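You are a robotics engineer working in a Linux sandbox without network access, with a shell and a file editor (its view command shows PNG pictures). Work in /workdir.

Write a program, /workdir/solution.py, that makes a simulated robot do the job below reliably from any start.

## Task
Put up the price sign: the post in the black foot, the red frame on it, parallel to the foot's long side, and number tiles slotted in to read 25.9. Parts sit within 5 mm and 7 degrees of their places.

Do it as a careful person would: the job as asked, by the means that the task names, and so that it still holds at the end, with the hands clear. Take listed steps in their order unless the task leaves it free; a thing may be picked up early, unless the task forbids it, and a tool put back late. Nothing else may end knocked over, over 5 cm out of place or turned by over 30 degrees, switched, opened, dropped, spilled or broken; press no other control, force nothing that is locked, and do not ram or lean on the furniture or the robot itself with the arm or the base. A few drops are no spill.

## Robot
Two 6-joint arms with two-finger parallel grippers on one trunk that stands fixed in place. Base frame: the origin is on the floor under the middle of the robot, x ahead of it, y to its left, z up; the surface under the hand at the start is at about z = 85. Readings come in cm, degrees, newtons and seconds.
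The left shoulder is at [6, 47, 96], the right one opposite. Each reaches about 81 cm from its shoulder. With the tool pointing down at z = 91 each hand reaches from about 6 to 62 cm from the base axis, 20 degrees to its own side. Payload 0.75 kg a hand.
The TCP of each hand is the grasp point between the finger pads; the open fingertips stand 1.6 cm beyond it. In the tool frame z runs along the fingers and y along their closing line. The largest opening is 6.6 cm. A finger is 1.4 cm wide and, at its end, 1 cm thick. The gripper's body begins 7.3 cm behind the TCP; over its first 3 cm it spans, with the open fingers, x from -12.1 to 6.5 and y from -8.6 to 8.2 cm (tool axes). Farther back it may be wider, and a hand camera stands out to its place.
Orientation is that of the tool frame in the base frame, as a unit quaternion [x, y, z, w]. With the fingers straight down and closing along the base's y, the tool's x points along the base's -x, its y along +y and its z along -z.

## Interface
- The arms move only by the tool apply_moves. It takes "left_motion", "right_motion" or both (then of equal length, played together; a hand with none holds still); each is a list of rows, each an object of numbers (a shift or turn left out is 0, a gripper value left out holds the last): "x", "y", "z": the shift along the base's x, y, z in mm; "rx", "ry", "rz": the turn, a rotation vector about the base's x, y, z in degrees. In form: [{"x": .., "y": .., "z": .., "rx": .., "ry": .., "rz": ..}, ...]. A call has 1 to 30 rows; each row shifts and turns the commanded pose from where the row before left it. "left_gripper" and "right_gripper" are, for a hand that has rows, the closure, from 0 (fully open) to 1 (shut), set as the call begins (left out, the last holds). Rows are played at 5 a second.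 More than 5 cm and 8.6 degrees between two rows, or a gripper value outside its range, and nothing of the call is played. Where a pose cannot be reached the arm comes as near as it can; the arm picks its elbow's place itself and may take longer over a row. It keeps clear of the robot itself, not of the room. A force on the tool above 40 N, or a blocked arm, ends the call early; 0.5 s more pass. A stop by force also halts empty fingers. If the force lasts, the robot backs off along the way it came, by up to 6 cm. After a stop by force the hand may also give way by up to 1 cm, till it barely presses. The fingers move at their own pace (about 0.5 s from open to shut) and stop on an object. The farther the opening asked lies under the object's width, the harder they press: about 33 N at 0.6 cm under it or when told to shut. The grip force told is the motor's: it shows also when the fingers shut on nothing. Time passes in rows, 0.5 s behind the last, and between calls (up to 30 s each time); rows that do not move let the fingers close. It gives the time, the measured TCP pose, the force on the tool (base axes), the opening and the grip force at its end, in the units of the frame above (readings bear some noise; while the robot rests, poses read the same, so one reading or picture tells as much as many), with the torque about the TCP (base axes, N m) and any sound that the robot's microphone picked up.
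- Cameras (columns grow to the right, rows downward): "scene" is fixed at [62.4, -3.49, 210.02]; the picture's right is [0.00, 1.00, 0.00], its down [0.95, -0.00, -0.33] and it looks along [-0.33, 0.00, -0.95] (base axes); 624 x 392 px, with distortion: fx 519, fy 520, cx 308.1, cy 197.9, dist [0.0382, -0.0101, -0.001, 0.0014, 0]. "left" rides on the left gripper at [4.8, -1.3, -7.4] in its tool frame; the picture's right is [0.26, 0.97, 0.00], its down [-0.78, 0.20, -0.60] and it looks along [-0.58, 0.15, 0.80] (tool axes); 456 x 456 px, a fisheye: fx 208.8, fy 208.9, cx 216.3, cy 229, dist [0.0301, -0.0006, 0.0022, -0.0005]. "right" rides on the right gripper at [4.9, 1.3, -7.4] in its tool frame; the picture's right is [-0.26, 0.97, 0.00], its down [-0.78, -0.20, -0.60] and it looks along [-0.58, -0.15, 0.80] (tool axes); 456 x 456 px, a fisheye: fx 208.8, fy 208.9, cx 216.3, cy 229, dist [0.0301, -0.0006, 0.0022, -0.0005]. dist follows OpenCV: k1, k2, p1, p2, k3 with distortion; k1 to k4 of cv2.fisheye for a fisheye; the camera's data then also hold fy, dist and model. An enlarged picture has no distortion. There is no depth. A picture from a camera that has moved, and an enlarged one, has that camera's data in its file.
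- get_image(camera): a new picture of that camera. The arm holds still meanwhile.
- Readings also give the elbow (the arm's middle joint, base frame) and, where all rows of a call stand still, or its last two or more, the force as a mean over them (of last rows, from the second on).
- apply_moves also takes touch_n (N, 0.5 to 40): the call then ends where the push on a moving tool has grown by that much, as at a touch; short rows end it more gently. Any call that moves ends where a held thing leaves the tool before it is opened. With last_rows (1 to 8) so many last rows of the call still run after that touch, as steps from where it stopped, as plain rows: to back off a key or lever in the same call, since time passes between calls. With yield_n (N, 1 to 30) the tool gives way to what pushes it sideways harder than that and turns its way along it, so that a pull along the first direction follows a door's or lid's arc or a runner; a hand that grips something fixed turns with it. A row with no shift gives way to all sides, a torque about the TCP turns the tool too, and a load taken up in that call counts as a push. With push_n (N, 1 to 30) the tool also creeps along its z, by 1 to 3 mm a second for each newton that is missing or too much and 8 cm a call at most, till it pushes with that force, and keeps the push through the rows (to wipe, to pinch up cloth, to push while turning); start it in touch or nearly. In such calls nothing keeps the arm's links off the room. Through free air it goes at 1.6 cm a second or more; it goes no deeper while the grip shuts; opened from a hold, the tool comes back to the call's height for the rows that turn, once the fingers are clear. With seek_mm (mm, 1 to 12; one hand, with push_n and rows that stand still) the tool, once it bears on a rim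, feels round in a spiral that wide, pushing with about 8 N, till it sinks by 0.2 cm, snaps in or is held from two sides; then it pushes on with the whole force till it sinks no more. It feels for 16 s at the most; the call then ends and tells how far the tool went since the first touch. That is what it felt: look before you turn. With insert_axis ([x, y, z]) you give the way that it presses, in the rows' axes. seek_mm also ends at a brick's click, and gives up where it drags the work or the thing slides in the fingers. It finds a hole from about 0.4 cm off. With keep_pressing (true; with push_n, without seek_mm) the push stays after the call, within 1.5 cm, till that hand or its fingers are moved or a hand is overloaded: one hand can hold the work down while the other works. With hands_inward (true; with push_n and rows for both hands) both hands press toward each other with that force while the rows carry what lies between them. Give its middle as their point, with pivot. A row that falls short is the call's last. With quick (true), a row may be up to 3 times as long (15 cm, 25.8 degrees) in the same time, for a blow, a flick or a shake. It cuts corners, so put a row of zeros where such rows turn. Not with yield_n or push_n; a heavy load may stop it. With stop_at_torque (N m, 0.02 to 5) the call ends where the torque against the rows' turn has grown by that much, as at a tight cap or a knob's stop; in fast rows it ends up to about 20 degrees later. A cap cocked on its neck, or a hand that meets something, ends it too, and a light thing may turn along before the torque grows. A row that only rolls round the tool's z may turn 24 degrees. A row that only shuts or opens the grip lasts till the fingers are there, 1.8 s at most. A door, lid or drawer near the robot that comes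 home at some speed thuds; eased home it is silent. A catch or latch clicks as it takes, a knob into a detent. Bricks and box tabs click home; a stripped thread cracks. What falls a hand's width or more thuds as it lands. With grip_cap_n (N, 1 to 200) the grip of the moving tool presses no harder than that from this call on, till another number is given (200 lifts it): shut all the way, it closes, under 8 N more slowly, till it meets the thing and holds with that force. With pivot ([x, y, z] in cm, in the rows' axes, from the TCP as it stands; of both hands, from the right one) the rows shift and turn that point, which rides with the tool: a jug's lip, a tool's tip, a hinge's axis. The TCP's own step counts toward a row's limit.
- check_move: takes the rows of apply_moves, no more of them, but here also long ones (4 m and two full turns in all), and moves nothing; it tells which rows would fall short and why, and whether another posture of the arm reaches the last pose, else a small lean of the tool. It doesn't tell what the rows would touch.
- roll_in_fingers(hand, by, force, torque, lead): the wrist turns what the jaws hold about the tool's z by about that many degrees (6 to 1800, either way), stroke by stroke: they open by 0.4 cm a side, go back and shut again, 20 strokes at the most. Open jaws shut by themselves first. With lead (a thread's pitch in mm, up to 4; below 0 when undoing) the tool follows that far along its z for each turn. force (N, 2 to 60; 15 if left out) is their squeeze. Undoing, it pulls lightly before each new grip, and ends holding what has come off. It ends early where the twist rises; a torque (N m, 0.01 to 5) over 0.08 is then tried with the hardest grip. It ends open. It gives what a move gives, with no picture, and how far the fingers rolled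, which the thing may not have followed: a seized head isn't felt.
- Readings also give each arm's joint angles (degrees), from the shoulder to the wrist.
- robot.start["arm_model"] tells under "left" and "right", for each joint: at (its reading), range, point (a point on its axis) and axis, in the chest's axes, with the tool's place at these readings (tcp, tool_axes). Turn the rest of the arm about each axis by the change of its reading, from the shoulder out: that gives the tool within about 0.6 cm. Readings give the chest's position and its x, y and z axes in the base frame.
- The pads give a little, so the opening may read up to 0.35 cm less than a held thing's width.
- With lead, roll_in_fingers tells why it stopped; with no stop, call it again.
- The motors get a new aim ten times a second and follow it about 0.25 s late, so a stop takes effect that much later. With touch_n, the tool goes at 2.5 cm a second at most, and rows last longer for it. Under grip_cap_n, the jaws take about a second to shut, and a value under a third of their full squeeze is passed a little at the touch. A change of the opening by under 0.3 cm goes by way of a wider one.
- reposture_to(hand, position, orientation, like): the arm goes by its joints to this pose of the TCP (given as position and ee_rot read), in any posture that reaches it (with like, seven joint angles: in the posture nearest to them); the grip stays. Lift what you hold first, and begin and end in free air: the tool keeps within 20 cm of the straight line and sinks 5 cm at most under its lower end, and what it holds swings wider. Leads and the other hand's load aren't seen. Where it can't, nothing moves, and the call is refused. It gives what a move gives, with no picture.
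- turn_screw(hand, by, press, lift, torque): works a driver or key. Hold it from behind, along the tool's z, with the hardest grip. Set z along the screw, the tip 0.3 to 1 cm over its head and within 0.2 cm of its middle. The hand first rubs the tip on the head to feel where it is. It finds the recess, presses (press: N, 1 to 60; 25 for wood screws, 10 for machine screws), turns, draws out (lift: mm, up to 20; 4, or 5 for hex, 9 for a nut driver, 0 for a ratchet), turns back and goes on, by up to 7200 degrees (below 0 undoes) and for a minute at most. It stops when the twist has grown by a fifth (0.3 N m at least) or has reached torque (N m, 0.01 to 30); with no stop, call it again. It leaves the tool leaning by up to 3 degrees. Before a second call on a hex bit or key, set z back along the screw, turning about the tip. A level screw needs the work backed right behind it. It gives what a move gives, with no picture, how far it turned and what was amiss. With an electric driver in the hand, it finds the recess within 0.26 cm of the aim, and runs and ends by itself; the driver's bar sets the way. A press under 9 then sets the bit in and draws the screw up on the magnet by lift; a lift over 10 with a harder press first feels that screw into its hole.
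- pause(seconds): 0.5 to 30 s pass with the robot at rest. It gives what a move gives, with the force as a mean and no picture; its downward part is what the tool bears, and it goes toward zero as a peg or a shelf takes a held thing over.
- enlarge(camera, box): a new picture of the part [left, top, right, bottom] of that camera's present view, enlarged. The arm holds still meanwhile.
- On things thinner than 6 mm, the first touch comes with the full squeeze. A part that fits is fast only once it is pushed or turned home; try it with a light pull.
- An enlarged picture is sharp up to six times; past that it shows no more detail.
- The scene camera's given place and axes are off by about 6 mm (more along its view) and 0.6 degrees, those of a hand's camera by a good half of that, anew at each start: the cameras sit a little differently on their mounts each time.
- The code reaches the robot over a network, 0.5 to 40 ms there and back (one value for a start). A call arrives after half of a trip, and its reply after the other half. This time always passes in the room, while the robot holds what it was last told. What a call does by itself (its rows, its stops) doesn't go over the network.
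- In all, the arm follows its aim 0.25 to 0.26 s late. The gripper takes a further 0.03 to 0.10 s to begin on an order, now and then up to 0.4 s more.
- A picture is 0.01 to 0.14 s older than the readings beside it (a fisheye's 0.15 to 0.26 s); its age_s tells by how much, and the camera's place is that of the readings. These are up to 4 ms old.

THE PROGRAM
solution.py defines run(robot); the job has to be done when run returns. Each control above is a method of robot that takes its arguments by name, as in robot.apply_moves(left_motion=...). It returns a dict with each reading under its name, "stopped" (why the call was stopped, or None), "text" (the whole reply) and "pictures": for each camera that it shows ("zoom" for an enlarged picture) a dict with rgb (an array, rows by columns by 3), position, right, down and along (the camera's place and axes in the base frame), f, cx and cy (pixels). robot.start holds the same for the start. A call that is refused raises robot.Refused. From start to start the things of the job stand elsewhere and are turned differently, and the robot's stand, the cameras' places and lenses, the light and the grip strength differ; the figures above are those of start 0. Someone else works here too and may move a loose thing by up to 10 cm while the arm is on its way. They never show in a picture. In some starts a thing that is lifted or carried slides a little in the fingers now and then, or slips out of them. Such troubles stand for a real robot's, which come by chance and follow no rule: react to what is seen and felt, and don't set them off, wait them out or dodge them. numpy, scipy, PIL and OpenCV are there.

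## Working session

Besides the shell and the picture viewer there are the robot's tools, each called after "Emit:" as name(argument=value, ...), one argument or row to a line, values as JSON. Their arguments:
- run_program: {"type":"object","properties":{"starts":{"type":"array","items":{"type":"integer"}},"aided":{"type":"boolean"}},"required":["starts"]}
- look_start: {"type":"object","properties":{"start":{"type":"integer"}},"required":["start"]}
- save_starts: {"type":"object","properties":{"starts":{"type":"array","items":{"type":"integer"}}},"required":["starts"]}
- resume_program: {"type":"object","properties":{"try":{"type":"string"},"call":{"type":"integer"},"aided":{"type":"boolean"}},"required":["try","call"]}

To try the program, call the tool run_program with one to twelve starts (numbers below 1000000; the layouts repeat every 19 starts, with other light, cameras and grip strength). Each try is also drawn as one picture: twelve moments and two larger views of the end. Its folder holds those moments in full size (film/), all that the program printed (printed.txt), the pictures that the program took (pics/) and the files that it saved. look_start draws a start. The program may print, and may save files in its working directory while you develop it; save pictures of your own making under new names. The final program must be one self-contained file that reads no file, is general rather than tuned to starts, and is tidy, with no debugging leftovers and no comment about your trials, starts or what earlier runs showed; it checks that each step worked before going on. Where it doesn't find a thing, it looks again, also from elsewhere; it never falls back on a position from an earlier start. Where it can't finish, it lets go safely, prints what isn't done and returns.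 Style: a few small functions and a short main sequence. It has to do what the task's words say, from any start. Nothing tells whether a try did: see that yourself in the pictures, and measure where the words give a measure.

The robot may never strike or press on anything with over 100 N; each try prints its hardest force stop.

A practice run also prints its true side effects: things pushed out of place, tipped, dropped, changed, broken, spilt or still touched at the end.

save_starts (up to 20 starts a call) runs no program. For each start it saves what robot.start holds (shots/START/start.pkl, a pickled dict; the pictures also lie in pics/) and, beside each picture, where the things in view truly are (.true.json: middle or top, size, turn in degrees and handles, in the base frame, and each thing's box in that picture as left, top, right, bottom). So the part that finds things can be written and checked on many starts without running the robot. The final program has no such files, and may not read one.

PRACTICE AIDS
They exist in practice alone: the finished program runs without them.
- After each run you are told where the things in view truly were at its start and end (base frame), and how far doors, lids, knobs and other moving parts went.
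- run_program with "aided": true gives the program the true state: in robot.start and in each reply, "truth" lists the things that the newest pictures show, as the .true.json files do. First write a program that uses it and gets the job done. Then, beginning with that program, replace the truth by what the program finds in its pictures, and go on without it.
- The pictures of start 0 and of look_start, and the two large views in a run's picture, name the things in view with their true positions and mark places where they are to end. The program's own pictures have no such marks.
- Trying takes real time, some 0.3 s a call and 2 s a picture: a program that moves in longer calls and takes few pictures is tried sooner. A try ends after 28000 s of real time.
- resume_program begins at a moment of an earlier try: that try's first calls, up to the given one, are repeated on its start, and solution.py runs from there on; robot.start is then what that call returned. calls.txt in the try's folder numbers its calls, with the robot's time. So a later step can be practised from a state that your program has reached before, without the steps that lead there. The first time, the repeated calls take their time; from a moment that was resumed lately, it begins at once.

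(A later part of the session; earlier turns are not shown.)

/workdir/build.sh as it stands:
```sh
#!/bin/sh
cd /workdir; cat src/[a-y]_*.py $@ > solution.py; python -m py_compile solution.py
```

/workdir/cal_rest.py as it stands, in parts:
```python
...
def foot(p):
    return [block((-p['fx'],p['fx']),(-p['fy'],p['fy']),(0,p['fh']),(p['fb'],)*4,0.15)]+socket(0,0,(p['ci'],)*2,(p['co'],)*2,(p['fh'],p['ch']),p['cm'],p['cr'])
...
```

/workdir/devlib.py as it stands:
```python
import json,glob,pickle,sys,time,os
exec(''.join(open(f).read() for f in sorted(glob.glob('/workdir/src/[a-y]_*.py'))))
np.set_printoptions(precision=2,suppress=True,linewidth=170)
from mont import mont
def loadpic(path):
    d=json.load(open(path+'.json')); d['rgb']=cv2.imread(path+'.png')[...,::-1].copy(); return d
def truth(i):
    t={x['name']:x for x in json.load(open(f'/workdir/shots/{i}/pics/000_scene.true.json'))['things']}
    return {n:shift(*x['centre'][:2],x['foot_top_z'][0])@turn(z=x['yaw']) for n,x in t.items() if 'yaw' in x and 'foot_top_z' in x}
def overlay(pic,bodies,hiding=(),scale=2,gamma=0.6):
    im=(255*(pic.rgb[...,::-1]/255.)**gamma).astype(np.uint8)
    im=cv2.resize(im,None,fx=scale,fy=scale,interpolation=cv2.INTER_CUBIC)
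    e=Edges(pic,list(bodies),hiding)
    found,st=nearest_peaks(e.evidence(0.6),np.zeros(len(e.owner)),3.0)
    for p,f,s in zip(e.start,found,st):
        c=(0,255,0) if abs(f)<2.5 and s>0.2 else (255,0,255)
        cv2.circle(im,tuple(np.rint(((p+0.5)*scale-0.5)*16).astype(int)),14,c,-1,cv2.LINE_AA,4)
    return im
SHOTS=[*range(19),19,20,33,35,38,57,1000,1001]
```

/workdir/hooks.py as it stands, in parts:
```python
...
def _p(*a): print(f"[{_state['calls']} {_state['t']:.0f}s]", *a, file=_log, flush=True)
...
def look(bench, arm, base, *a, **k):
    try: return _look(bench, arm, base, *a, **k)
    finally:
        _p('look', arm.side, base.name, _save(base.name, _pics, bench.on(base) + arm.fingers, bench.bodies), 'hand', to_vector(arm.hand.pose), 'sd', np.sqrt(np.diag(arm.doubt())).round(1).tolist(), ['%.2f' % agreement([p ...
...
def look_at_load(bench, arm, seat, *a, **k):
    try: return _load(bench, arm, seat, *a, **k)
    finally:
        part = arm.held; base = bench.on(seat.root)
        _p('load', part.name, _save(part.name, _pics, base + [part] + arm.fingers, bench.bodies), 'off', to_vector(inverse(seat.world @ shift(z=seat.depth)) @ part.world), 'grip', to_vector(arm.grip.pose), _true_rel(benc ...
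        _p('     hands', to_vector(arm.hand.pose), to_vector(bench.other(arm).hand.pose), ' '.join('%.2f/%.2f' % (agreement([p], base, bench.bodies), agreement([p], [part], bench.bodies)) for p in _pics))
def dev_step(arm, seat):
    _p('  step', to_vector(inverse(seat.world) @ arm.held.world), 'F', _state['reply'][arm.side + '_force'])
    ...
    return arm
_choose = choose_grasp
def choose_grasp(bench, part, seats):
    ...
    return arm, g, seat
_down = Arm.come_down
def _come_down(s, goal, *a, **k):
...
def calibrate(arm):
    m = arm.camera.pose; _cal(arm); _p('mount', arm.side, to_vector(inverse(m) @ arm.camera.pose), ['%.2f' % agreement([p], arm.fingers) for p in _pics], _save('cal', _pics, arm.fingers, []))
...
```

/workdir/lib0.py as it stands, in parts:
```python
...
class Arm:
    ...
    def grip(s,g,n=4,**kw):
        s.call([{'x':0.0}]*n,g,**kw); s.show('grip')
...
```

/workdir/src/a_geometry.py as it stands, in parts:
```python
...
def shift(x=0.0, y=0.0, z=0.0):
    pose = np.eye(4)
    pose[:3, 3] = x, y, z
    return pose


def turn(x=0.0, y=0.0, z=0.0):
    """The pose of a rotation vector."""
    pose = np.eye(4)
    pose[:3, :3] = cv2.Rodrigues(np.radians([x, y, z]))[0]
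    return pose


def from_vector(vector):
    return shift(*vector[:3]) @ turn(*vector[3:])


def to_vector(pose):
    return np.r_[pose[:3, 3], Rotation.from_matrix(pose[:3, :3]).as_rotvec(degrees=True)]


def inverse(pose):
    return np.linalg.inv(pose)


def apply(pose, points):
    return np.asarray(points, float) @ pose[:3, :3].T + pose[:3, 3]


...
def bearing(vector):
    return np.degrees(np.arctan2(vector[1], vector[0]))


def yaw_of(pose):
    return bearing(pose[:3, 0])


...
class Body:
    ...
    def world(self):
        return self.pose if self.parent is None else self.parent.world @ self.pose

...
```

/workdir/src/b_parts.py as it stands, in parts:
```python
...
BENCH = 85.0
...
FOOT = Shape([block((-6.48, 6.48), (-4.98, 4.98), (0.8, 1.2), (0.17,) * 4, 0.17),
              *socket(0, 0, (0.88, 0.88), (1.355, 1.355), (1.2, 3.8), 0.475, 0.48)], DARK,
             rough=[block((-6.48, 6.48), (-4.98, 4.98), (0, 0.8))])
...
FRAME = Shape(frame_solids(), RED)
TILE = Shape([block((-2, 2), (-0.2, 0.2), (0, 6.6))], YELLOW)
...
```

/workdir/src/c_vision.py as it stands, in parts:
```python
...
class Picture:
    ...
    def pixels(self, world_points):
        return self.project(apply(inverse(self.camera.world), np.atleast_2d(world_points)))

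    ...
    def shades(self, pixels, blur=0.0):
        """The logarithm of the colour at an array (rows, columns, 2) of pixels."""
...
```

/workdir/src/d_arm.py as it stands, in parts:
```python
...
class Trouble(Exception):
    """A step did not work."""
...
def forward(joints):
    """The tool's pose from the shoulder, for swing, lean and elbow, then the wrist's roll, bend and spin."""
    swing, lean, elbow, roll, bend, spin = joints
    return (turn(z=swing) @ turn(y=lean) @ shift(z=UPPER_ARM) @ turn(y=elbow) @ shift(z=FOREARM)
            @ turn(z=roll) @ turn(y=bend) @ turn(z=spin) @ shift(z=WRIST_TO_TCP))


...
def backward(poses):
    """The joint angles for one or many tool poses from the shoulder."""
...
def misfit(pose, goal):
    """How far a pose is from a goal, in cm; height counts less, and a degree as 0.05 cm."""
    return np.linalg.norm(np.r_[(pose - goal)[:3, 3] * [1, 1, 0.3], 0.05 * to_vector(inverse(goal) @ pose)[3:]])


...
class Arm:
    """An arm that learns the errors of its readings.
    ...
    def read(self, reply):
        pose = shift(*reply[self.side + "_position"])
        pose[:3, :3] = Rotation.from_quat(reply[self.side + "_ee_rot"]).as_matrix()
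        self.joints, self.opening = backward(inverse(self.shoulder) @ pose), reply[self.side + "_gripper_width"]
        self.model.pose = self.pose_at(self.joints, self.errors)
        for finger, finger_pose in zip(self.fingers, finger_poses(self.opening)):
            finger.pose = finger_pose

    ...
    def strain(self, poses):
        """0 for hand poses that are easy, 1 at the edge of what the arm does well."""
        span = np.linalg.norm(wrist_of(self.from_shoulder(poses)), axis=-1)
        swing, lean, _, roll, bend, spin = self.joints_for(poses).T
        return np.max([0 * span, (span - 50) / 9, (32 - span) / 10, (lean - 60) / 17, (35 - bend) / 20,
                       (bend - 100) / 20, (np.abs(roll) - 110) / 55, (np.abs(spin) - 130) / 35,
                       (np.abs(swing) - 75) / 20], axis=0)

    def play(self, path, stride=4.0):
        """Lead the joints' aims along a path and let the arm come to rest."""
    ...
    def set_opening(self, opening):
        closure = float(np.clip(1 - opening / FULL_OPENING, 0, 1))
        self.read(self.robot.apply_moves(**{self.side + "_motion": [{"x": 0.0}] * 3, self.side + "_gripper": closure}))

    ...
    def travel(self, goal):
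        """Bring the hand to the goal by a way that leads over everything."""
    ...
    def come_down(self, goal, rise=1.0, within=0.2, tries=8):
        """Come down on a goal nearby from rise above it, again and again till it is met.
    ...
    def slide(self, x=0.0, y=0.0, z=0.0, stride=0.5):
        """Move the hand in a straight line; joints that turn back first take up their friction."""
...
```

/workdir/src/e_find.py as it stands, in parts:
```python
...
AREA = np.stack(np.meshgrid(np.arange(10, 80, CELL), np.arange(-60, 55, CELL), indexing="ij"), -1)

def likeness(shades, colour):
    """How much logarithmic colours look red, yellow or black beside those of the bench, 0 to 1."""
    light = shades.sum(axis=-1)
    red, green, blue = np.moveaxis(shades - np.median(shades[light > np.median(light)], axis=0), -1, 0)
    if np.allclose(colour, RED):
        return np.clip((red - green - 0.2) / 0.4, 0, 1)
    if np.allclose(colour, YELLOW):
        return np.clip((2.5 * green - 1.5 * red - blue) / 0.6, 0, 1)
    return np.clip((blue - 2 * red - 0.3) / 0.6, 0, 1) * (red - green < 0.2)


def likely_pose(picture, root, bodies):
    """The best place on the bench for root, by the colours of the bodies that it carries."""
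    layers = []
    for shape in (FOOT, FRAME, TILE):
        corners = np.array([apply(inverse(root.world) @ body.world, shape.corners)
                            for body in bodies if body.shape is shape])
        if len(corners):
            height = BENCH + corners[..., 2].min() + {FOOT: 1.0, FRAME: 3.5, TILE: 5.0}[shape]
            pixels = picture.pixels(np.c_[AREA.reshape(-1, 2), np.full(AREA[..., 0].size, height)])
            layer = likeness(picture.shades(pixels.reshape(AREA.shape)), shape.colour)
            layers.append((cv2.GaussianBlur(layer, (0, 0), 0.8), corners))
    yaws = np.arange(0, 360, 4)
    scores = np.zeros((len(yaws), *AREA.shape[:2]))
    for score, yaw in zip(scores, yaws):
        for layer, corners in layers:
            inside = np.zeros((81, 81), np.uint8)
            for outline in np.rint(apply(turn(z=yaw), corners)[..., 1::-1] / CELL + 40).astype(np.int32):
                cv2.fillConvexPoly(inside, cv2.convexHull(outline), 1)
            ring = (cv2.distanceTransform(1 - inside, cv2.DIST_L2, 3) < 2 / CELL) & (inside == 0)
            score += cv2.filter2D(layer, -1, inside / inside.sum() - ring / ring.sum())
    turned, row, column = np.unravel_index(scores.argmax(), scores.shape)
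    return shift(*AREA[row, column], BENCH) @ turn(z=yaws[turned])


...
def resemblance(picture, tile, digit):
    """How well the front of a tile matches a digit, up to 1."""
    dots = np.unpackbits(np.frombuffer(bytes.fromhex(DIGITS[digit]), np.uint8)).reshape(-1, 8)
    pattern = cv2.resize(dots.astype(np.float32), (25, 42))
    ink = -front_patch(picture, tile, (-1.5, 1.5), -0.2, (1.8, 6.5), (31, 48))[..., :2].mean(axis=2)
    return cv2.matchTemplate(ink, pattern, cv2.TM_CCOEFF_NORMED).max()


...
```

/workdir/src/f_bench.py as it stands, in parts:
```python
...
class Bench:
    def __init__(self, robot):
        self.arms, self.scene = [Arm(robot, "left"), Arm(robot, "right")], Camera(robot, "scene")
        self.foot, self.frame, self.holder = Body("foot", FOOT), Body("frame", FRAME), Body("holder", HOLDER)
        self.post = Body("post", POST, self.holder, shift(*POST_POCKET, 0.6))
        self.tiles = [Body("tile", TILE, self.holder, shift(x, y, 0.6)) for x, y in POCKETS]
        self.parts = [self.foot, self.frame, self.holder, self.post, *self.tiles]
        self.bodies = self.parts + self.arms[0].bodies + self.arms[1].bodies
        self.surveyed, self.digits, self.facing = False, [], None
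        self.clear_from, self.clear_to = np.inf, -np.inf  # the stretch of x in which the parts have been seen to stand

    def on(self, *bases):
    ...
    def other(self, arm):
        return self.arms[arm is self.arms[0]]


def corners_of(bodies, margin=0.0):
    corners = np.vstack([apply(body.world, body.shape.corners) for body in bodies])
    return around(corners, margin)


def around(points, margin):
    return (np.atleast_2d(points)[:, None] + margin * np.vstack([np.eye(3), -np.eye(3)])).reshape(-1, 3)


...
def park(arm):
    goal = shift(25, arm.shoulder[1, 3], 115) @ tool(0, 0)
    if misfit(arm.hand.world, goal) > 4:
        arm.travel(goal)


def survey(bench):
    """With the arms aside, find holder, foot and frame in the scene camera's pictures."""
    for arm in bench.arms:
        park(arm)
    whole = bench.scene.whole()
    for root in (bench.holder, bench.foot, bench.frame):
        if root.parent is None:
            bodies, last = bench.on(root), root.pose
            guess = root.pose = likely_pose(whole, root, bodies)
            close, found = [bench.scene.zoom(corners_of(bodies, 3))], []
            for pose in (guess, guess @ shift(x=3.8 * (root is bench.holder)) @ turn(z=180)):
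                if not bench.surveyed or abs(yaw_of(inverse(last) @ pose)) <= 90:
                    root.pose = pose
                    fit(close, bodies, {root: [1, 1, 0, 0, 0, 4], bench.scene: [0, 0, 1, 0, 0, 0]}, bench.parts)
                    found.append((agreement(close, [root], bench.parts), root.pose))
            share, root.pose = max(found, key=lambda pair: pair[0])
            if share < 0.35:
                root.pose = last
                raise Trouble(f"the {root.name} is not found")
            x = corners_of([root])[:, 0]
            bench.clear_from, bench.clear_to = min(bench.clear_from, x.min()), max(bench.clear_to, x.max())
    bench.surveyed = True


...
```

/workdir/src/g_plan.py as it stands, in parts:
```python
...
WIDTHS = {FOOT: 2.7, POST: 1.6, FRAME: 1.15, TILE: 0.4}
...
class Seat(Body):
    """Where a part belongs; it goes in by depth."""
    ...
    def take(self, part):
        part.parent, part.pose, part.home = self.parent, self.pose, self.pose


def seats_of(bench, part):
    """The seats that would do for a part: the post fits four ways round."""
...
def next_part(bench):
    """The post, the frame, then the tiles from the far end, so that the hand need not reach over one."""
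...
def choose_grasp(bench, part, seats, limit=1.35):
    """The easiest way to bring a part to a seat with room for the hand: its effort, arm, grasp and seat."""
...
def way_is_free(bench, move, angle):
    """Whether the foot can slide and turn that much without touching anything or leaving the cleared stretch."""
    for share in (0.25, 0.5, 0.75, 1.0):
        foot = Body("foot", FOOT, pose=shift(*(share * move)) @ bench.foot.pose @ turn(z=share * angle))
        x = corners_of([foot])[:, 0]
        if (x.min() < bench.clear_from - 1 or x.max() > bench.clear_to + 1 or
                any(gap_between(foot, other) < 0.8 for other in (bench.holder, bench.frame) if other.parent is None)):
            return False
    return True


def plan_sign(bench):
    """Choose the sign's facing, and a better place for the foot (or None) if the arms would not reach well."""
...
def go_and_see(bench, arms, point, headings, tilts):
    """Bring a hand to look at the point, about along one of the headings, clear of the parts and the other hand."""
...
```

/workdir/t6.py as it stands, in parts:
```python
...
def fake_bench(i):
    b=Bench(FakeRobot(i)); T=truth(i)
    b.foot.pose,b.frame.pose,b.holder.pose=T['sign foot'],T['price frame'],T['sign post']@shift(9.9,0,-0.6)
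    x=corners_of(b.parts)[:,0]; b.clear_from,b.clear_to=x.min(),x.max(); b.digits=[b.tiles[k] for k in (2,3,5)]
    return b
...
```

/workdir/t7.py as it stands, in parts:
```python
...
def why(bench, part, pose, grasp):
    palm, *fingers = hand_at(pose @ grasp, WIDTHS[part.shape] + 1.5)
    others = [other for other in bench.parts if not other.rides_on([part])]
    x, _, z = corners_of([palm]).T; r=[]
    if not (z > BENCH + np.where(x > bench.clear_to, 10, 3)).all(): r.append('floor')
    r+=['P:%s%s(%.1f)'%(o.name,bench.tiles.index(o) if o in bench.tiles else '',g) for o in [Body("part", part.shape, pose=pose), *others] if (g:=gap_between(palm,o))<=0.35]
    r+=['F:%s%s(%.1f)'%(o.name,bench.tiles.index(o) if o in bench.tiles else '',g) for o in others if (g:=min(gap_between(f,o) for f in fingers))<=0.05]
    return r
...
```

```bash
cd /workdir; cat > tmp/t.py <<'EOF'
import sys; sys.path.insert(0,'/workdir')
from t6 import *
ims=[]
for i in SHOTS:
    b=fake_bench(i); pic=b.scene.first; c=corners_of(b.parts)
    px=pic.pixels(np.c_[AREA.reshape(-1,2),np.full(AREA[...,0].size,BENCH)]).reshape(AREA.shape)
    sh=pic.shades(px); xs,ys=AREA[:,0,0],AREA[0,:,1]
    span=(ys>c[:,1].min())&(ys<c[:,1].max()); near=(xs>c[:,0].min())&(xs<c[:,0].max())
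    warm=sh[...,0]-sh[...,2]; light=sh.sum(-1)
    sub=sh[near][:,span].reshape(-1,3); wood=np.median(sub[sub.sum(1)>np.median(sub.sum(1))],axis=0)
    d=warm-(wood[0]-wood[2]); other=(np.abs(d)>0.13)
    share=other[:,span].mean(1)
    k=np.flatnonzero((xs>c[:,0].max()+0.5)&(share>0.25))
    print(i,'xmax %.1f'%c[:,0].max(),'limit %.1f'%xs[k[0]],'wood warm %.2f'%(wood[0]-wood[2]),share[max(k[0]-6,0):k[0]+5].round(2))
    im=(np.exp(sh)-8).clip(0,255).astype(np.uint8)[...,::-1].copy(); im[other]=im[other]//2+np.array([100,0,0],np.uint8); im[k[0]]=(0,255,0); ims.append(im[30:])
cv2.imwrite('tmp/m.png',np.vstack([np.hstack(ims[k:k+4]) for k in range(0,24,4)]))
EOF
python tmp/t.py
```

```text
0 xmax 45.2 limit 50.4 wood warm 0.26 [0.   0.   0.   0.   0.   0.01 0.43 0.43 0.43 0.43 0.43]
1 xmax 47.4 limit 50.8 wood warm 0.25 [0.   0.   0.   0.   0.   0.03 0.45 0.45 0.45 0.45 0.45]
2 xmax 46.3 limit 50.8 wood warm 0.14 [0.   0.   0.   0.   0.   0.   0.43 0.43 0.44 0.44 0.44]
3 xmax 48.7 limit 49.6 wood warm 0.24 [0.1  0.07 0.03 0.   0.   0.   0.39 0.41 0.41 0.45 0.47]
4 xmax 44.9 limit 48.8 wood warm 0.14 [0.   0.   0.   0.   0.   0.   0.43 0.45 0.45 0.45 0.41]
5 xmax 44.6 limit 49.2 wood warm 0.14 [0.01 0.02 0.   0.   0.   0.   0.39 0.4  0.4  0.4  0.4 ]
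6 xmax 49.6 limit 50.4 wood warm 0.27 [0.04 0.03 0.01 0.   0.   0.   0.4  0.4  0.4  0.4  0.4 ]
7 xmax 47.6 limit 48.4 wood warm 0.13 [0.37 0.43 0.43 0.41 0.37 0.35 0.31 0.28 0.24 0.2  0.14]
8 xmax 58.3 limit 59.6 wood warm 0.19 [0.04 0.04 0.02 0.   0.   0.   0.34 0.35 0.35 0.35 0.35]
9 xmax 47.5 limit 52.8 wood warm 0.22 [0.19 0.19 0.19 0.19 0.19 0.19 0.28 0.38 0.44 0.48 0.52]
10 xmax 46.4 limit 50.8 wood warm 0.15 [0.   0.   0.   0.   0.   0.   0.37 0.38 0.38 0.38 0.38]
11 xmax 56.8 limit 61.6 wood warm 0.08 [0.   0.   0.   0.   0.   0.12 0.4  0.41 0.41 0.41 0.38]
12 xmax 58.8 limit 59.6 wood warm 0.16 [0.19 0.12 0.01 0.   0.   0.   0.36 0.37 0.37 0.37 0.37]
13 xmax 45.3 limit 50.8 wood warm 0.28 [0.24 0.2  0.24 0.25 0.23 0.24 0.48 0.48 0.42 0.35 0.31]
14 xmax 57.1 limit 61.2 wood warm 0.21 [0.   0.   0.   0.   0.   0.   0.28 0.29 0.29 0.29 0.29]
15 xmax 51.7 limit 60.8 wood warm 0.15 [0.   0.   0.   0.   0.   0.02 0.4  0.4  0.4  0.4  0.4 ]
16 xmax 58.0 limit 59.2 wood warm 0.11 [0.   0.   0.   0.   0.   0.   0.44 0.45 0.45 0.45 0.45]
17 xmax 49.8 limit 50.4 wood warm 0.16 [0.15 0.11 0.09 0.05 0.01 0.26 0.26 0.26 0.26 0.26 0.26]
18 xmax 47.4 limit 49.6 wood warm 0.14 [0.02 0.   0.   0.   0.   0.   0.42 0.46 0.46 0.46 0.45]
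19 xmax 45.2 limit 50.8 wood warm 0.15 [0.   0.   0.   0.   0.   0.   0.43 0.45 0.45 0.45 0.45]
20 xmax 47.4 limit 49.6 wood warm 0.21 [0.   0.   0.   0.   0.   0.03 0.47 0.47 0.47 0.47 0.45]
33 xmax 57.2 limit 59.2 wood warm 0.27 [0.   0.   0.   0.   0.   0.   0.28 0.28 0.28 0.28 0.28]
35 xmax 58.0 limit 60.0 wood warm 0.18 [0.   0.   0.   0.   0.   0.17 0.44 0.44 0.45 0.45 0.45]
38 xmax 45.2 limit 50.0 wood warm 0.15 [0.   0.   0.   0.   0.   0.   0.45 0.45 0.45 0.45 0.45]
57 xmax 45.2 limit 50.4 wood warm 0.22 [0.   0.   0.   0.   0.   0.   0.42 0.42 0.42 0.42 0.42]
1000 xmax 58.8 limit 60.4 wood warm 0.09 [0.19 0.12 0.04 0.   0.   0.01 0.35 0.36 0.36 0.36 0.36]
1001 xmax 45.3 limit 50.4 wood warm 0.31 [0.17 0.12 0.07 0.06 0.03 0.03 0.37 0.39 0.39 0.39 0.39]
```

View /workdir/tmp/m.png

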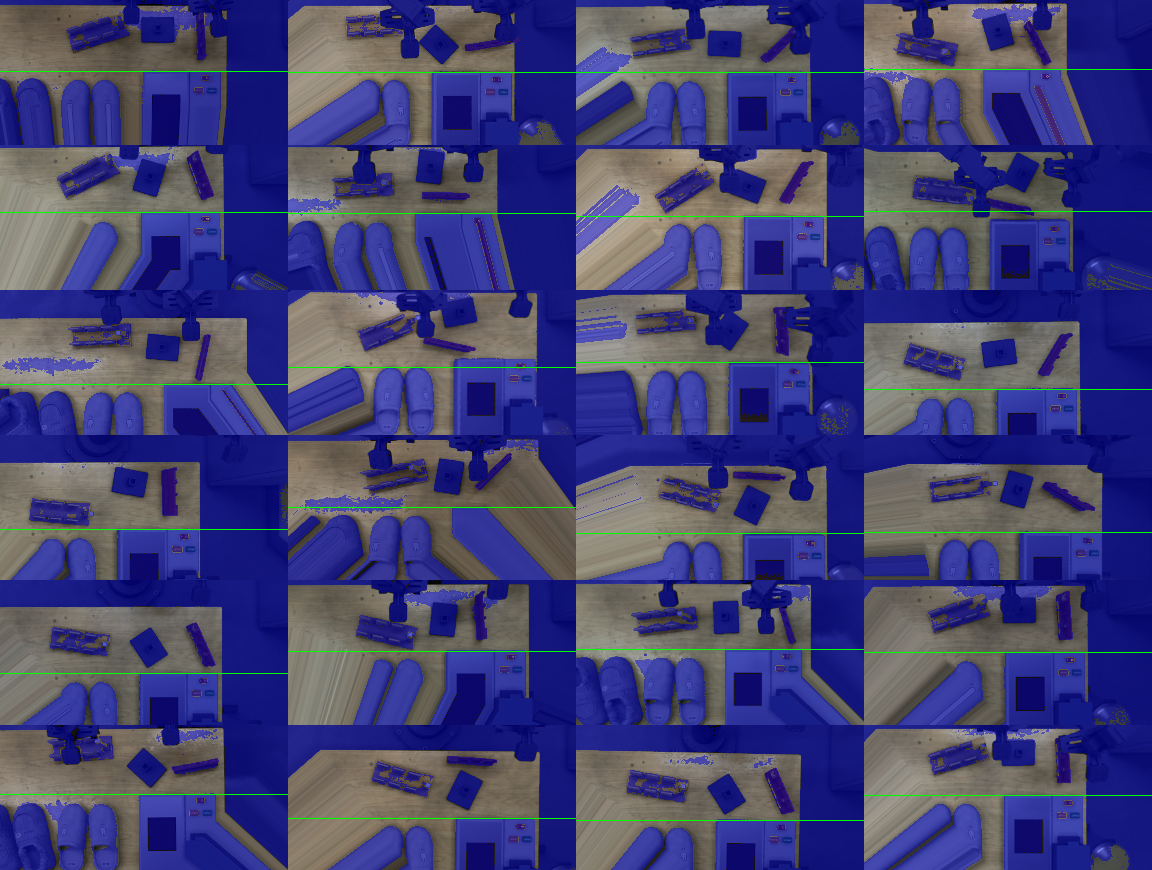

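```bash
cd /workdir; python - <<'EOF'
s=open('/workdir/src/e_find.py').read()
s=s.replace('''def likeness(''','''def from_above(picture, height):
    """The logarithmic colours of the AREA's cells, for things of that height."""
    pixels = picture.pixels(np.c_[AREA.reshape(-1, 2), np.full(AREA[..., 0].size, BENCH + height)])
    return picture.shades(pixels.reshape(AREA.shape))


def bare_stretch(picture, corners):
    """The range of x round the parts' corners in which the bench is bare: from its edge to the things behind."""
    xs, ys = AREA[:, 0, 0], AREA[0, :, 1]
    (near, right, _), (far, left, _) = corners.min(axis=0), corners.max(axis=0)
    shades = from_above(picture, 0)[:, (ys > right) & (ys < left)]
    warmth, light = shades[..., 0] - shades[..., 2], shades.sum(axis=2)
    among = (xs > near) & (xs < far)
    wood = np.median(warmth[among][light[among] > np.median(light[among])])
    covered = (np.abs(warmth - wood) > 0.13).mean(axis=1) > 0.25
    return max(xs[covered & (xs < near)], default=near), min(xs[covered & (xs > far)], default=far)


def likeness(''',1)
s=s.replace('''            height = BENCH + corners[..., 2].min() + {FOOT: 1.0, FRAME: 3.5, TILE: 5.0}[shape]
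            pixels = picture.pixels(np.c_[AREA.reshape(-1, 2), np.full(AREA[..., 0].size, height)])
            layer = likeness(picture.shades(pixels.reshape(AREA.shape)), shape.colour)
''','''            height = corners[..., 2].min() + {FOOT: 1.0, FRAME: 3.5, TILE: 5.0}[shape]
            layer = likeness(from_above(picture, height), shape.colour)
''')
open('/workdir/src/e_find.py','w').write(s)
s=open('/workdir/src/f_bench.py').read()
s=s.replace("        self.surveyed, self.digits, self.facing = False, [], None\n        self.clear_from, self.clear_to = np.inf, -np.inf  # the stretch of x in which the parts have been seen to stand\n","        self.bare, self.digits, self.facing = None, [], None\n")
s=s.replace("""            x = corners_of([root])[:, 0]
            bench.clear_from, bench.clear_to = min(bench.clear_from, x.min()), max(bench.clear_to, x.max())
    bench.surveyed = True
""","""    bench.bare = bench.bare or bare_stretch(whole, corners_of(bench.parts))
""").replace("if not bench.surveyed or","if not bench.bare or")
open('/workdir/src/f_bench.py','w').write(s)
s=open('/workdir/src/g_plan.py').read()
s=s.replace("np.where(x > bench.clear_to, 10, 3)","np.clip(7 + x - bench.bare[1], 3, 10)")
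s=s.replace("x.min() < bench.clear_from - 1 or x.max() > bench.clear_to + 1","x.min() < bench.bare[0] - 1 or x.max() > bench.bare[1] - 1")
s=s.replace("leaving the cleared stretch","leaving the bare stretch")
open('/workdir/src/g_plan.py','w').write(s)
s=open('/workdir/t6.py').read()
s=s.replace("b.clear_from,b.clear_to=x.min(),x.max();","b.bare=(33.5,60.3) if i%19 in (8,11,12,14,15,16) else (23.5,50.3);")
open('/workdir/t6.py','w').write(s)
s=open('/workdir/t7.py').read()
s=s.replace("np.where(x > bench.clear_to, 10, 3)","np.clip(7 + x - bench.bare[1], 3, 10)")
open('/workdir/t7.py','w').write(s)
EOF
python t6.py
```

```text
0 1s 180 - post r 0.32 x0 h90 t35 | frame l 0.33 x-1 h0 t30 | 2 r 0.47 x1 h-180 t50 | 5 r 0.45 x1 h-180 t40 | 9 r 0.34 x1 h-180 t35
1 2s 180 ([0.0, 0.0], 26) foot l 0.30 | post r 0.30 x0 h90 t30 | frame l 0.55 x-7 h0 t55 | 2 r 0.57 x1 h-180 t45 | 5 r 0.37 x1 h-180 t40 | 9 r 0.32 x1 h-180 t30
2 1s 180 - post r 0.32 x0 h90 t35 | frame l 0.52 x-7 h0 t30 | 2 r 0.61 x1 h-180 t50 | 5 r 0.59 x1 h-180 t40 | 9 r 0.36 x1 h-180 t40
3 1s 180 - post r 0.30 x0 h90 t30 | frame r 0.41 x-1 h0 t50 | 9 r 0.36 x-1 h0 t40 | 5 r 0.32 x-1 h0 t30 | 2 r 0.32 x-1 h0 t30
4 7s 180 ([-3.0, -2.0], 13) foot r 0.30 | post r 0.30 x0 h90 t30 | frame l 0.69 x4 h-180 t45 | 2 r 0.70 x1 h-180 t50 | 5 r 0.77 x1 h-180 t40 | 9 r 0.66 x1 h-180 t45
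5 1s 0 - post r 0.30 x0 h90 t30 | frame r 0.51 x4 h-180 t45 | 2 r 0.70 x1 h-180 t50 | 5 r 0.78 x1 h-180 t40 | 9 r 0.66 x1 h-180 t50
6 14s 180 ([-3.0, -2.0], 0) foot l 0.30 | post r 0.34 x0 h90 t40 | frame l 0.90 x-7 h-180 t0 | 2 r 1.00 x1 h-180 t40 | 5 r 0.60 x1 h-180 t40 | 9 r 0.71 x1 h-180 t25
7 4s 180 ([0.0, 0.0], 65) foot l 0.32 | post r 0.32 x0 h90 t35 | frame r 0.38 x4 h-180 t30 | 2 r 0.47 x1 h-180 t50 | 5 r 0.44 x1 h-180 t40 | 9 r 0.34 x1 h-180 t35
8 12s 180 ([-4.0, 0.0], 0) foot l 0.30 | post r 0.40 x0 h90 t55 | frame l 1.05 x4 h0 t25 | 2 r 1.14 x1 h-180 t50 | 5 r 1.10 x1 h-180 t40 | 9 r 0.42 x1 h-180 t50
9 2s 0 ([-2.0, -3.0], 0) foot l 0.30 | post r 0.32 x0 h90 t35 | frame r 0.40 x4 h-180 t35 | 2 r 0.60 x1 h-180 t50 | 5 r 0.59 x1 h-180 t40 | 9 r 0.42 x1 h-180 t35
10 9s 180 ([0.0, 0.0], -65) foot l 0.30 | post r 0.32 x0 h90 t35 | frame l 0.39 x-1 h0 t40 | 2 r 0.56 x1 h-180 t50 | 5 r 0.53 x1 h-180 t40 | 9 r 0.34 x1 h-180 t35
11 12s 0 - post r 0.32 x0 h90 t35 | frame l 1.02 x8 h-180 t35 | 9 r 1.21 x-1 h0 t40 | 5 r 1.18 x-1 h0 t30 | 2 r 0.80 x-1 h0 t40
12 1s 0 - post r 0.30 x0 h90 t30 | frame r 0.84 x8 h-180 t65 | 2 r 0.38 x1 h-180 t45 | 5 r 0.34 x1 h-180 t35 | 9 r 0.32 x1 h-180 t30
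13 9s 0 ([-4.0, 0.0], 65) foot l 0.30 | post r 0.32 x0 h90 t35 | frame l 0.61 x-1 h0 t30 | 2 r 0.51 x1 h-180 t50 | 5 r 0.45 x1 h-180 t40 | 9 r 0.34 x1 h-180 t35
14 the arms cannot reach the sign
15 6s 0 ([-2.0, -3.0], 13) foot l 0.51 | post r 0.32 x0 h90 t35 | frame l 0.81 x4 h-180 t55 | 2 r 0.90 x1 h-180 t50 | 5 r 0.93 x1 h-180 t40 | 9 r 0.61 x1 h-180 t50
16 14s 180 ([-7.0, -4.0], 45) foot r 0.35 | post r 0.32 x0 h90 t35 | frame l 0.60 x-7 h0 t65 | 2 r 0.52 x1 h-180 t50 | 5 r 0.49 x1 h-180 t40 | 9 r 0.34 x1 h-180 t35
17 7s 180 ([-3.0, -2.0], 13) foot r 0.30 | post r 0.30 x0 h90 t30 | frame l 0.75 x4 h-180 t65 | 2 r 0.58 x1 h-180 t50 | 5 r 0.62 x1 h-180 t40 | 9 r 0.38 x1 h-180 t45
18 5s 0 ([-2.0, -3.0], 0) foot l 0.30 | post r 0.30 x0 h90 t30 | frame l 0.67 x4 h-180 t65 | 2 r 0.61 x1 h-180 t50 | 5 r 0.65 x1 h-180 t40 | 9 r 0.44 x1 h-180 t50
```

```bash
cd /workdir; cat > src/h_job.py <<'EOF'


# ---------------------------------------------------------------- the steps

PRICE = "259"
NUDGES = [(0, 0), (0, 0), (0, 0.12), (0, -0.12), (0.12, 0), (-0.12, 0)]


def get_bearings(bench):
    """Let each arm learn its errors from a first look at the foot."""
    for arm in bench.arms:
        go_and_see(bench, [arm], bench.foot.world[:3, 3], [bearing((bench.foot.world - arm.shoulder)[:3, 3])], [30])
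        look(bench, arm, bench.foot, corners_of([bench.foot], 2))
        park(arm)


def read_tiles(bench):
    """Find the tiles that bear the price's digits."""
    holder = bench.holder
    arm = go_and_see(bench, bench.arms, apply(holder.world, [1.9, 0, 5]), [yaw_of(holder.world) + 90], [35])
    picture = look(bench, arm, holder, corners_of(bench.tiles, 1))
    scores = np.array([[resemblance(picture, tile, digit) for tile in bench.tiles] for digit in PRICE])
    park(arm)
    if scores.max(axis=1).min() < 0.75 or len(set(scores.argmax(axis=1))) < len(PRICE):
        raise Trouble("the digits cannot be read")
    bench.digits = [bench.tiles[index] for index in scores.argmax(axis=1)]


def find_front(bench):
    """Tell the frame's front, which bears the yellow currency sign, from its back."""
    frame = bench.frame
    yaw = yaw_of(frame.world)
    arm = go_and_see(bench, bench.arms, apply(frame.world, [0, 0, 4]), [yaw + 90, yaw - 90], [35, 45])
    if apply(inverse(frame.world), arm.camera.world[:3, 3])[1] > 0:
        frame.pose = frame.pose @ turn(z=180)
    picture = look(bench, arm, frame, corners_of([frame], 1))
    if yen_share(picture, frame) < 0.08:
        frame.pose = frame.pose @ turn(z=180)
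        look(bench, arm, frame, corners_of([frame], 1))
    park(arm)


def pick(bench, arm, part, grasp):
    park(bench.other(arm))
    arm.set_opening(WIDTHS[part.shape] + 2.2)
    focus = around((part.world @ grasp)[:3, 3] - [0, 0, 2], 4.5)
    arm.travel(shift(z=4) @ part.world @ grasp @ shift(z=-8))
    look(bench, arm, part.root, focus)
    arm.come_down(shift(z=3.5) @ part.world @ grasp, within=0.5)
    look(bench, arm, part.root, focus)
    arm.come_down(part.world @ grasp, rise=3)
    arm.set_opening(0)
    if abs(arm.opening - WIDTHS[part.shape] + 0.1) > 0.25:
        raise Trouble(f"the fingers missed the {part.name}")
    shifted = to_vector(inverse(arm.hand.world) @ part.world @ grasp) * [1, 0, 1, 0, 1, 0]
    arm.grip.pose, arm.held = from_vector(shifted), part
    part.parent, part.pose, part.home = arm.grip, inverse(grasp), None
    arm.slide(z=3.5)


def hand_for(arm, pose):
    """The pose of the hand that brings what it holds to the given pose."""
    return pose @ inverse(arm.held.world) @ arm.hand.world


def line_up(bench, arm, seat, goal, within):
    """Move and look till the held part is at the goal."""
    for _ in range(4):
        arm.come_down(hand_for(arm, goal), rise=2, within=0.7 * within)
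        look_at_load(bench, arm, seat)
        if misfit(arm.held.world, goal) < within:
            break


def press_home(arm, seat):
    """Lower the held part till it is pressed on its seat or on whatever stops it, then take the pressure off."""
    def height():
        return (arm.held.world - seat.world)[2, 3]

    lag, lead = 0.0, None
    while lag < 0.9 and height() + lag > -0.45:
        start = height()
        step = min(start + lag + 0.5, 1.0)
        arm.slide(z=-step, stride=0.25)
        lag += step - start + height()
        dev_step(arm, seat)
    arm.ease(lag)


def release(arm, seat):
    part, arm.held = arm.held, None
    arm.set_opening(WIDTHS[part.shape] + 1.5)
    seat.take(part)
    arm.slide(z=3.5)


def insert(bench, arm, seat):
    """Put the held part into its seat while the other hand's camera watches from the side."""
    def above(height):
        return seat.world @ shift(z=seat.depth + height)

    arm.travel(hand_for(arm, above(3.5)))
    heading = bearing(arm.hand.world[:3, 1]) - 90
    go_and_see(bench, [bench.other(arm)], above(1)[:3, 3], [heading + 90, heading - 90], [50, 60, 40])
    look_at_load(bench, arm, seat)
    line_up(bench, arm, seat, above(2.4), 0.3)
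    for nudge in NUDGES:
        line_up(bench, arm, seat, above(0.4) @ shift(*nudge), 0.11)
        press_home(arm, seat)
        look_at_load(bench, arm, seat)
        if np.abs((arm.held.world - seat.world)[:3, 3]).max() < 0.35:
            return release(arm, seat)
        arm.slide(z=(above(1) - arm.held.world)[2, 3])
        look_at_load(bench, arm, seat)
    raise Trouble(f"the {arm.held.name} does not go in")


def set_down(bench, arm, seat):
    """Stand the held part on the bench."""
    arm.travel(hand_for(arm, shift(z=3) @ seat.world))
    dev_step(arm, seat)
    arm.come_down(hand_for(arm, shift(z=1) @ seat.world), within=0.3)
    press_home(arm, seat)
    release(arm, seat)
    survey(bench)


def transfer(bench, part, seats):
    _, arm, grasp, seat = choose_grasp(bench, part, seats)
    pick(bench, arm, part, grasp)
    (insert if seat.parent else set_down)(bench, arm, seat)


def run(robot):
    bench = Bench(robot)
    for arm in bench.arms:
        calibrate(arm)
    survey(bench)
    get_bearings(bench)
    read_tiles(bench)
    find_front(bench)
    place = plan_sign(bench)
    if place is not None:
        transfer(bench, bench.foot, [Seat(None, place, 0)])
    while part := next_part(bench):
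        transfer(bench, part, seats_of(bench, part))
    for arm in bench.arms:
        park(arm)
EOF
python - <<'EOF'
s=open('/workdir/src/d_arm.py').read()
s+='''
    def ease(self, lag):
        """Raise the aims by as much as they lie below a hand that is held up, so that it no longer presses."""
        self.play([backward(shift(z=max(lag, 0.0)) @ forward(self.aims))])
'''
open('/workdir/src/d_arm.py','w').write(s)
s=open('/workdir/src/g_plan.py').read()
s=s.replace("        part.parent, part.pose, part.home = self.parent, self.pose, self.pose\n","        part.parent, part.pose, part.home = self.parent, self.pose, self.pose if self.parent else None\n")
open('/workdir/src/g_plan.py','w').write(s)
s=open('/workdir/src/h_job.py').read()
s=s.replace("lag, lead = 0.0, None","lag = 0.0")
open('/workdir/src/h_job.py','w').write(s)
s=open('/workdir/hooks.py').read()
a=s.index('_choose = choose_grasp'); b=s.index('_down = Arm.come_down')
s=s[:a]+'''_pick = pick
def pick(bench, arm, part, g):
    _p('GRASP', part.name, arm.side, apply(g, [0.3, 0, 0.9]), 'heading %.0f tilt %.0f' % (bearing(g[:3, 1]) - 90, np.degrees(np.arccos(-g[2, 2]))), 'strain %.2f' % arm.strain(part.world @ g))
    _pick(bench, arm, part, g)
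_yen = yen_share
def yen_share(*a):
    v = _yen(*a); _p('yen %.2f' % v); return v
_survey = survey
def survey(bench):
    try: _survey(bench)
    finally: _p('survey', *[(b.name, b.world[:2, 3].round(1).tolist(), round(yaw_of(b.world))) for b in bench.parts[:3]], np.array(bench.bare or 0))
'''+s[b:]
open('/workdir/hooks.py','w').write(s)
EOF
./build.sh hooks.py
```

```text
(no output)
```

Emit:
run_program(
  starts=[0,1],
  aided=true,
)

```text
start 0: the program ran to its end; ended at 715 s after 402 calls; force stops 0; side effects: none; picture: runs/022_start0/film.png
truly, at the start (base frame, cm): sign foot middle [33.4, 2.4, 86.9], turned 90.0 degrees; sign post middle [31.7, -12.1, 91.1], turned -72.0 degrees; price frame middle [36.3, 19.0, 88.8], turned 3.0 degrees; number two tile middle [34.5, -30.1, 88.9], turned -72.0 degrees; number five tile middle [36.0, -16.6, 88.9], turned -72.0 degrees; number nine tile middle [39.8, -28.4, 88.9], turned -72.0 degrees; number eight tile middle [30.7, -18.3, 88.9], turned -72.0 degrees; number one tile middle [32.6, -24.2, 88.9], turned -72.0 degrees; number four tile middle [37.9, -22.5, 88.9], turned -72.0 degrees; tile holder middle [34.7, -21.5, 86.2], turned -72.0 degrees; power switch middle [52.7, 20.5, 90.0], turned to 10.0 degrees (shut -10.0, open 10.0); clear key middle [57.5, 18.0, 89.9], slid to -0.0 (shut 0.0, open 0.3); print key middle [57.5, 23.0, 89.9], slid to -0.0 (shut 0.0, open 0.3); price station middle [66.5, 11.5, 95.7], turned -90.0 degrees; left bench drawer middle [42.2, -21.2, 69.1], slid to 0.0 (shut 0.0, open 38.0); right-foot cream plush mule middle [67.0, -17.6, 88.8], turned -87.0 degrees
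truly, at the end (base frame, cm): sign foot middle [33.4, 2.4, 86.9], turned 90.0 degrees; sign post middle [33.4, 2.4, 91.7], turned 1.0 degrees; price frame middle [33.4, 2.4, 98.6], turned -89.0 degrees; number two tile middle [33.3, 5.6, 101.1], turned -89.0 degrees; number five tile middle [33.3, 1.2, 101.1], turned -89.0 degrees; number nine tile middle [33.5, -3.9, 101.1], turned -89.0 degrees; number one tile middle [32.5, -24.3, 88.9], turned -72.0 degrees; number four tile middle [37.8, -22.5, 88.9], turned -72.0 degrees; number eight tile middle [30.6, -18.4, 88.9], turned -72.0 degrees; tile holder middle [34.5, -21.5, 86.2], turned -72.0 degrees
truly, parts that move: power switch turns from -10 (shut) to 10 (open) degrees: 10 at the start, 10 to 10 on the way, 10 at the end; clear key slides from 0 (shut) to 3 (open) mm: -0 at the start, -0 to -0 on the way, -0 at the end; print key slides from 0 (shut) to 3 (open) mm: -0 at the start, -0 to -0 on the way, -0 at the end; left bench drawer slides from 0 (shut) to 380 (open) mm: 0 at the start, 0 to 0 on the way, 0 at the end; printer lid turns from 0 (shut) to 105 (open) degrees: -0 at the start, -0 to -0 on the way, -0 at the end

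start 1: the program ran to its end; ended at 95 s after 47 calls; force stops 1, the hardest at 40 N; side effects: sign foot is still touched; picture: runs/022_start1/film.png
truly, at the start (base frame, cm): sign foot middle [39.3, -0.8, 86.9], turned 47.0 degrees; sign post middle [31.0, -16.5, 91.1], turned -85.0 degrees; price frame middle [39.1, 18.7, 88.8], turned -80.0 degrees; number two tile middle [29.6, -34.7, 88.9], turned -85.0 degrees; number five tile middle [34.2, -21.9, 88.9], turned -85.0 degrees; number nine tile middle [35.2, -34.2, 88.9], turned -85.0 degrees; number eight tile middle [28.6, -22.3, 88.9], turned -85.0 degrees; number four tile middle [34.7, -28.0, 88.9], turned -85.0 degrees; number one tile middle [29.1, -28.5, 88.9], turned -85.0 degrees; tile holder middle [31.8, -26.3, 86.2], turned -85.0 degrees; power switch middle [52.7, 20.5, 90.0], turned to 10.0 degrees (shut -10.0, open 10.0); clear key middle [57.5, 18.0, 89.9], slid to -0.0 (shut 0.0, open 0.3); print key middle [57.5, 23.0, 89.9], slid to -0.0 (shut 0.0, open 0.3); right-foot cream plush mule middle [67.0, -17.6, 88.8], turned -87.0 degrees; left bench drawer middle [42.2, -21.2, 69.1], slid to 0.0 (shut 0.0, open 38.0); left-foot cream plush mule middle [67.0, -29.9, 88.7], turned -93.0 degrees
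truly, at the end (base frame, cm): sign foot middle [36.0, -0.9, 102.4], turned 57.0 degrees; sign post middle [31.0, -16.5, 91.1], turned -85.0 degrees; price frame middle [39.1, 18.7, 88.8], turned -80.0 degrees; number two tile middle [29.6, -34.7, 88.9], turned -85.0 degrees; number five tile middle [34.2, -21.9, 88.9], turned -85.0 degrees; number nine tile middle [35.2, -34.2, 88.9], turned -85.0 degrees; number eight tile middle [28.6, -22.3, 88.9], turned -85.0 degrees; power switch middle [52.7, 20.5, 90.0], turned to 10.0 degrees (shut -10.0, open 10.0); number four tile middle [34.7, -28.0, 88.9], turned -85.0 degrees; tile holder middle [31.8, -26.3, 86.2], turned -85.0 degrees; clear key middle [57.5, 18.0, 89.9], slid to -0.0 (shut 0.0, open 0.3); number one tile middle [29.1, -28.5, 88.9], turned -85.0 degrees; print key middle [57.5, 23.0, 89.9], slid to -0.0 (shut 0.0, open 0.3); price station middle [66.5, 11.5, 95.7], turned -90.0 degrees; right-foot cream plush mule middle [67.0, -17.6, 88.8], turned -87.0 degrees; left bench drawer middle [42.2, -21.2, 69.1], slid to 0.0 (shut 0.0, open 38.0)
truly, parts that move: power switch turns from -10 (shut) to 10 (open) degrees: 10 at the start, 10 to 10 on the way, 10 at the end; clear key slides from 0 (shut) to 3 (open) mm: -0 at the start, -0 to -0 on the way, -0 at the end; print key slides from 0 (shut) to 3 (open) mm: -0 at the start, -0 to -0 on the way, -0 at the end; left bench drawer slides from 0 (shut) to 380 (open) mm: 0 at the start, 0 to 0 on the way, 0 at the end
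TROUBLE the left arm stopped: stopped in row 11 (left hand): the force on the tool passed its limit at 40 N (the readings are from after the stop); the commanded pose is now the measured one
```

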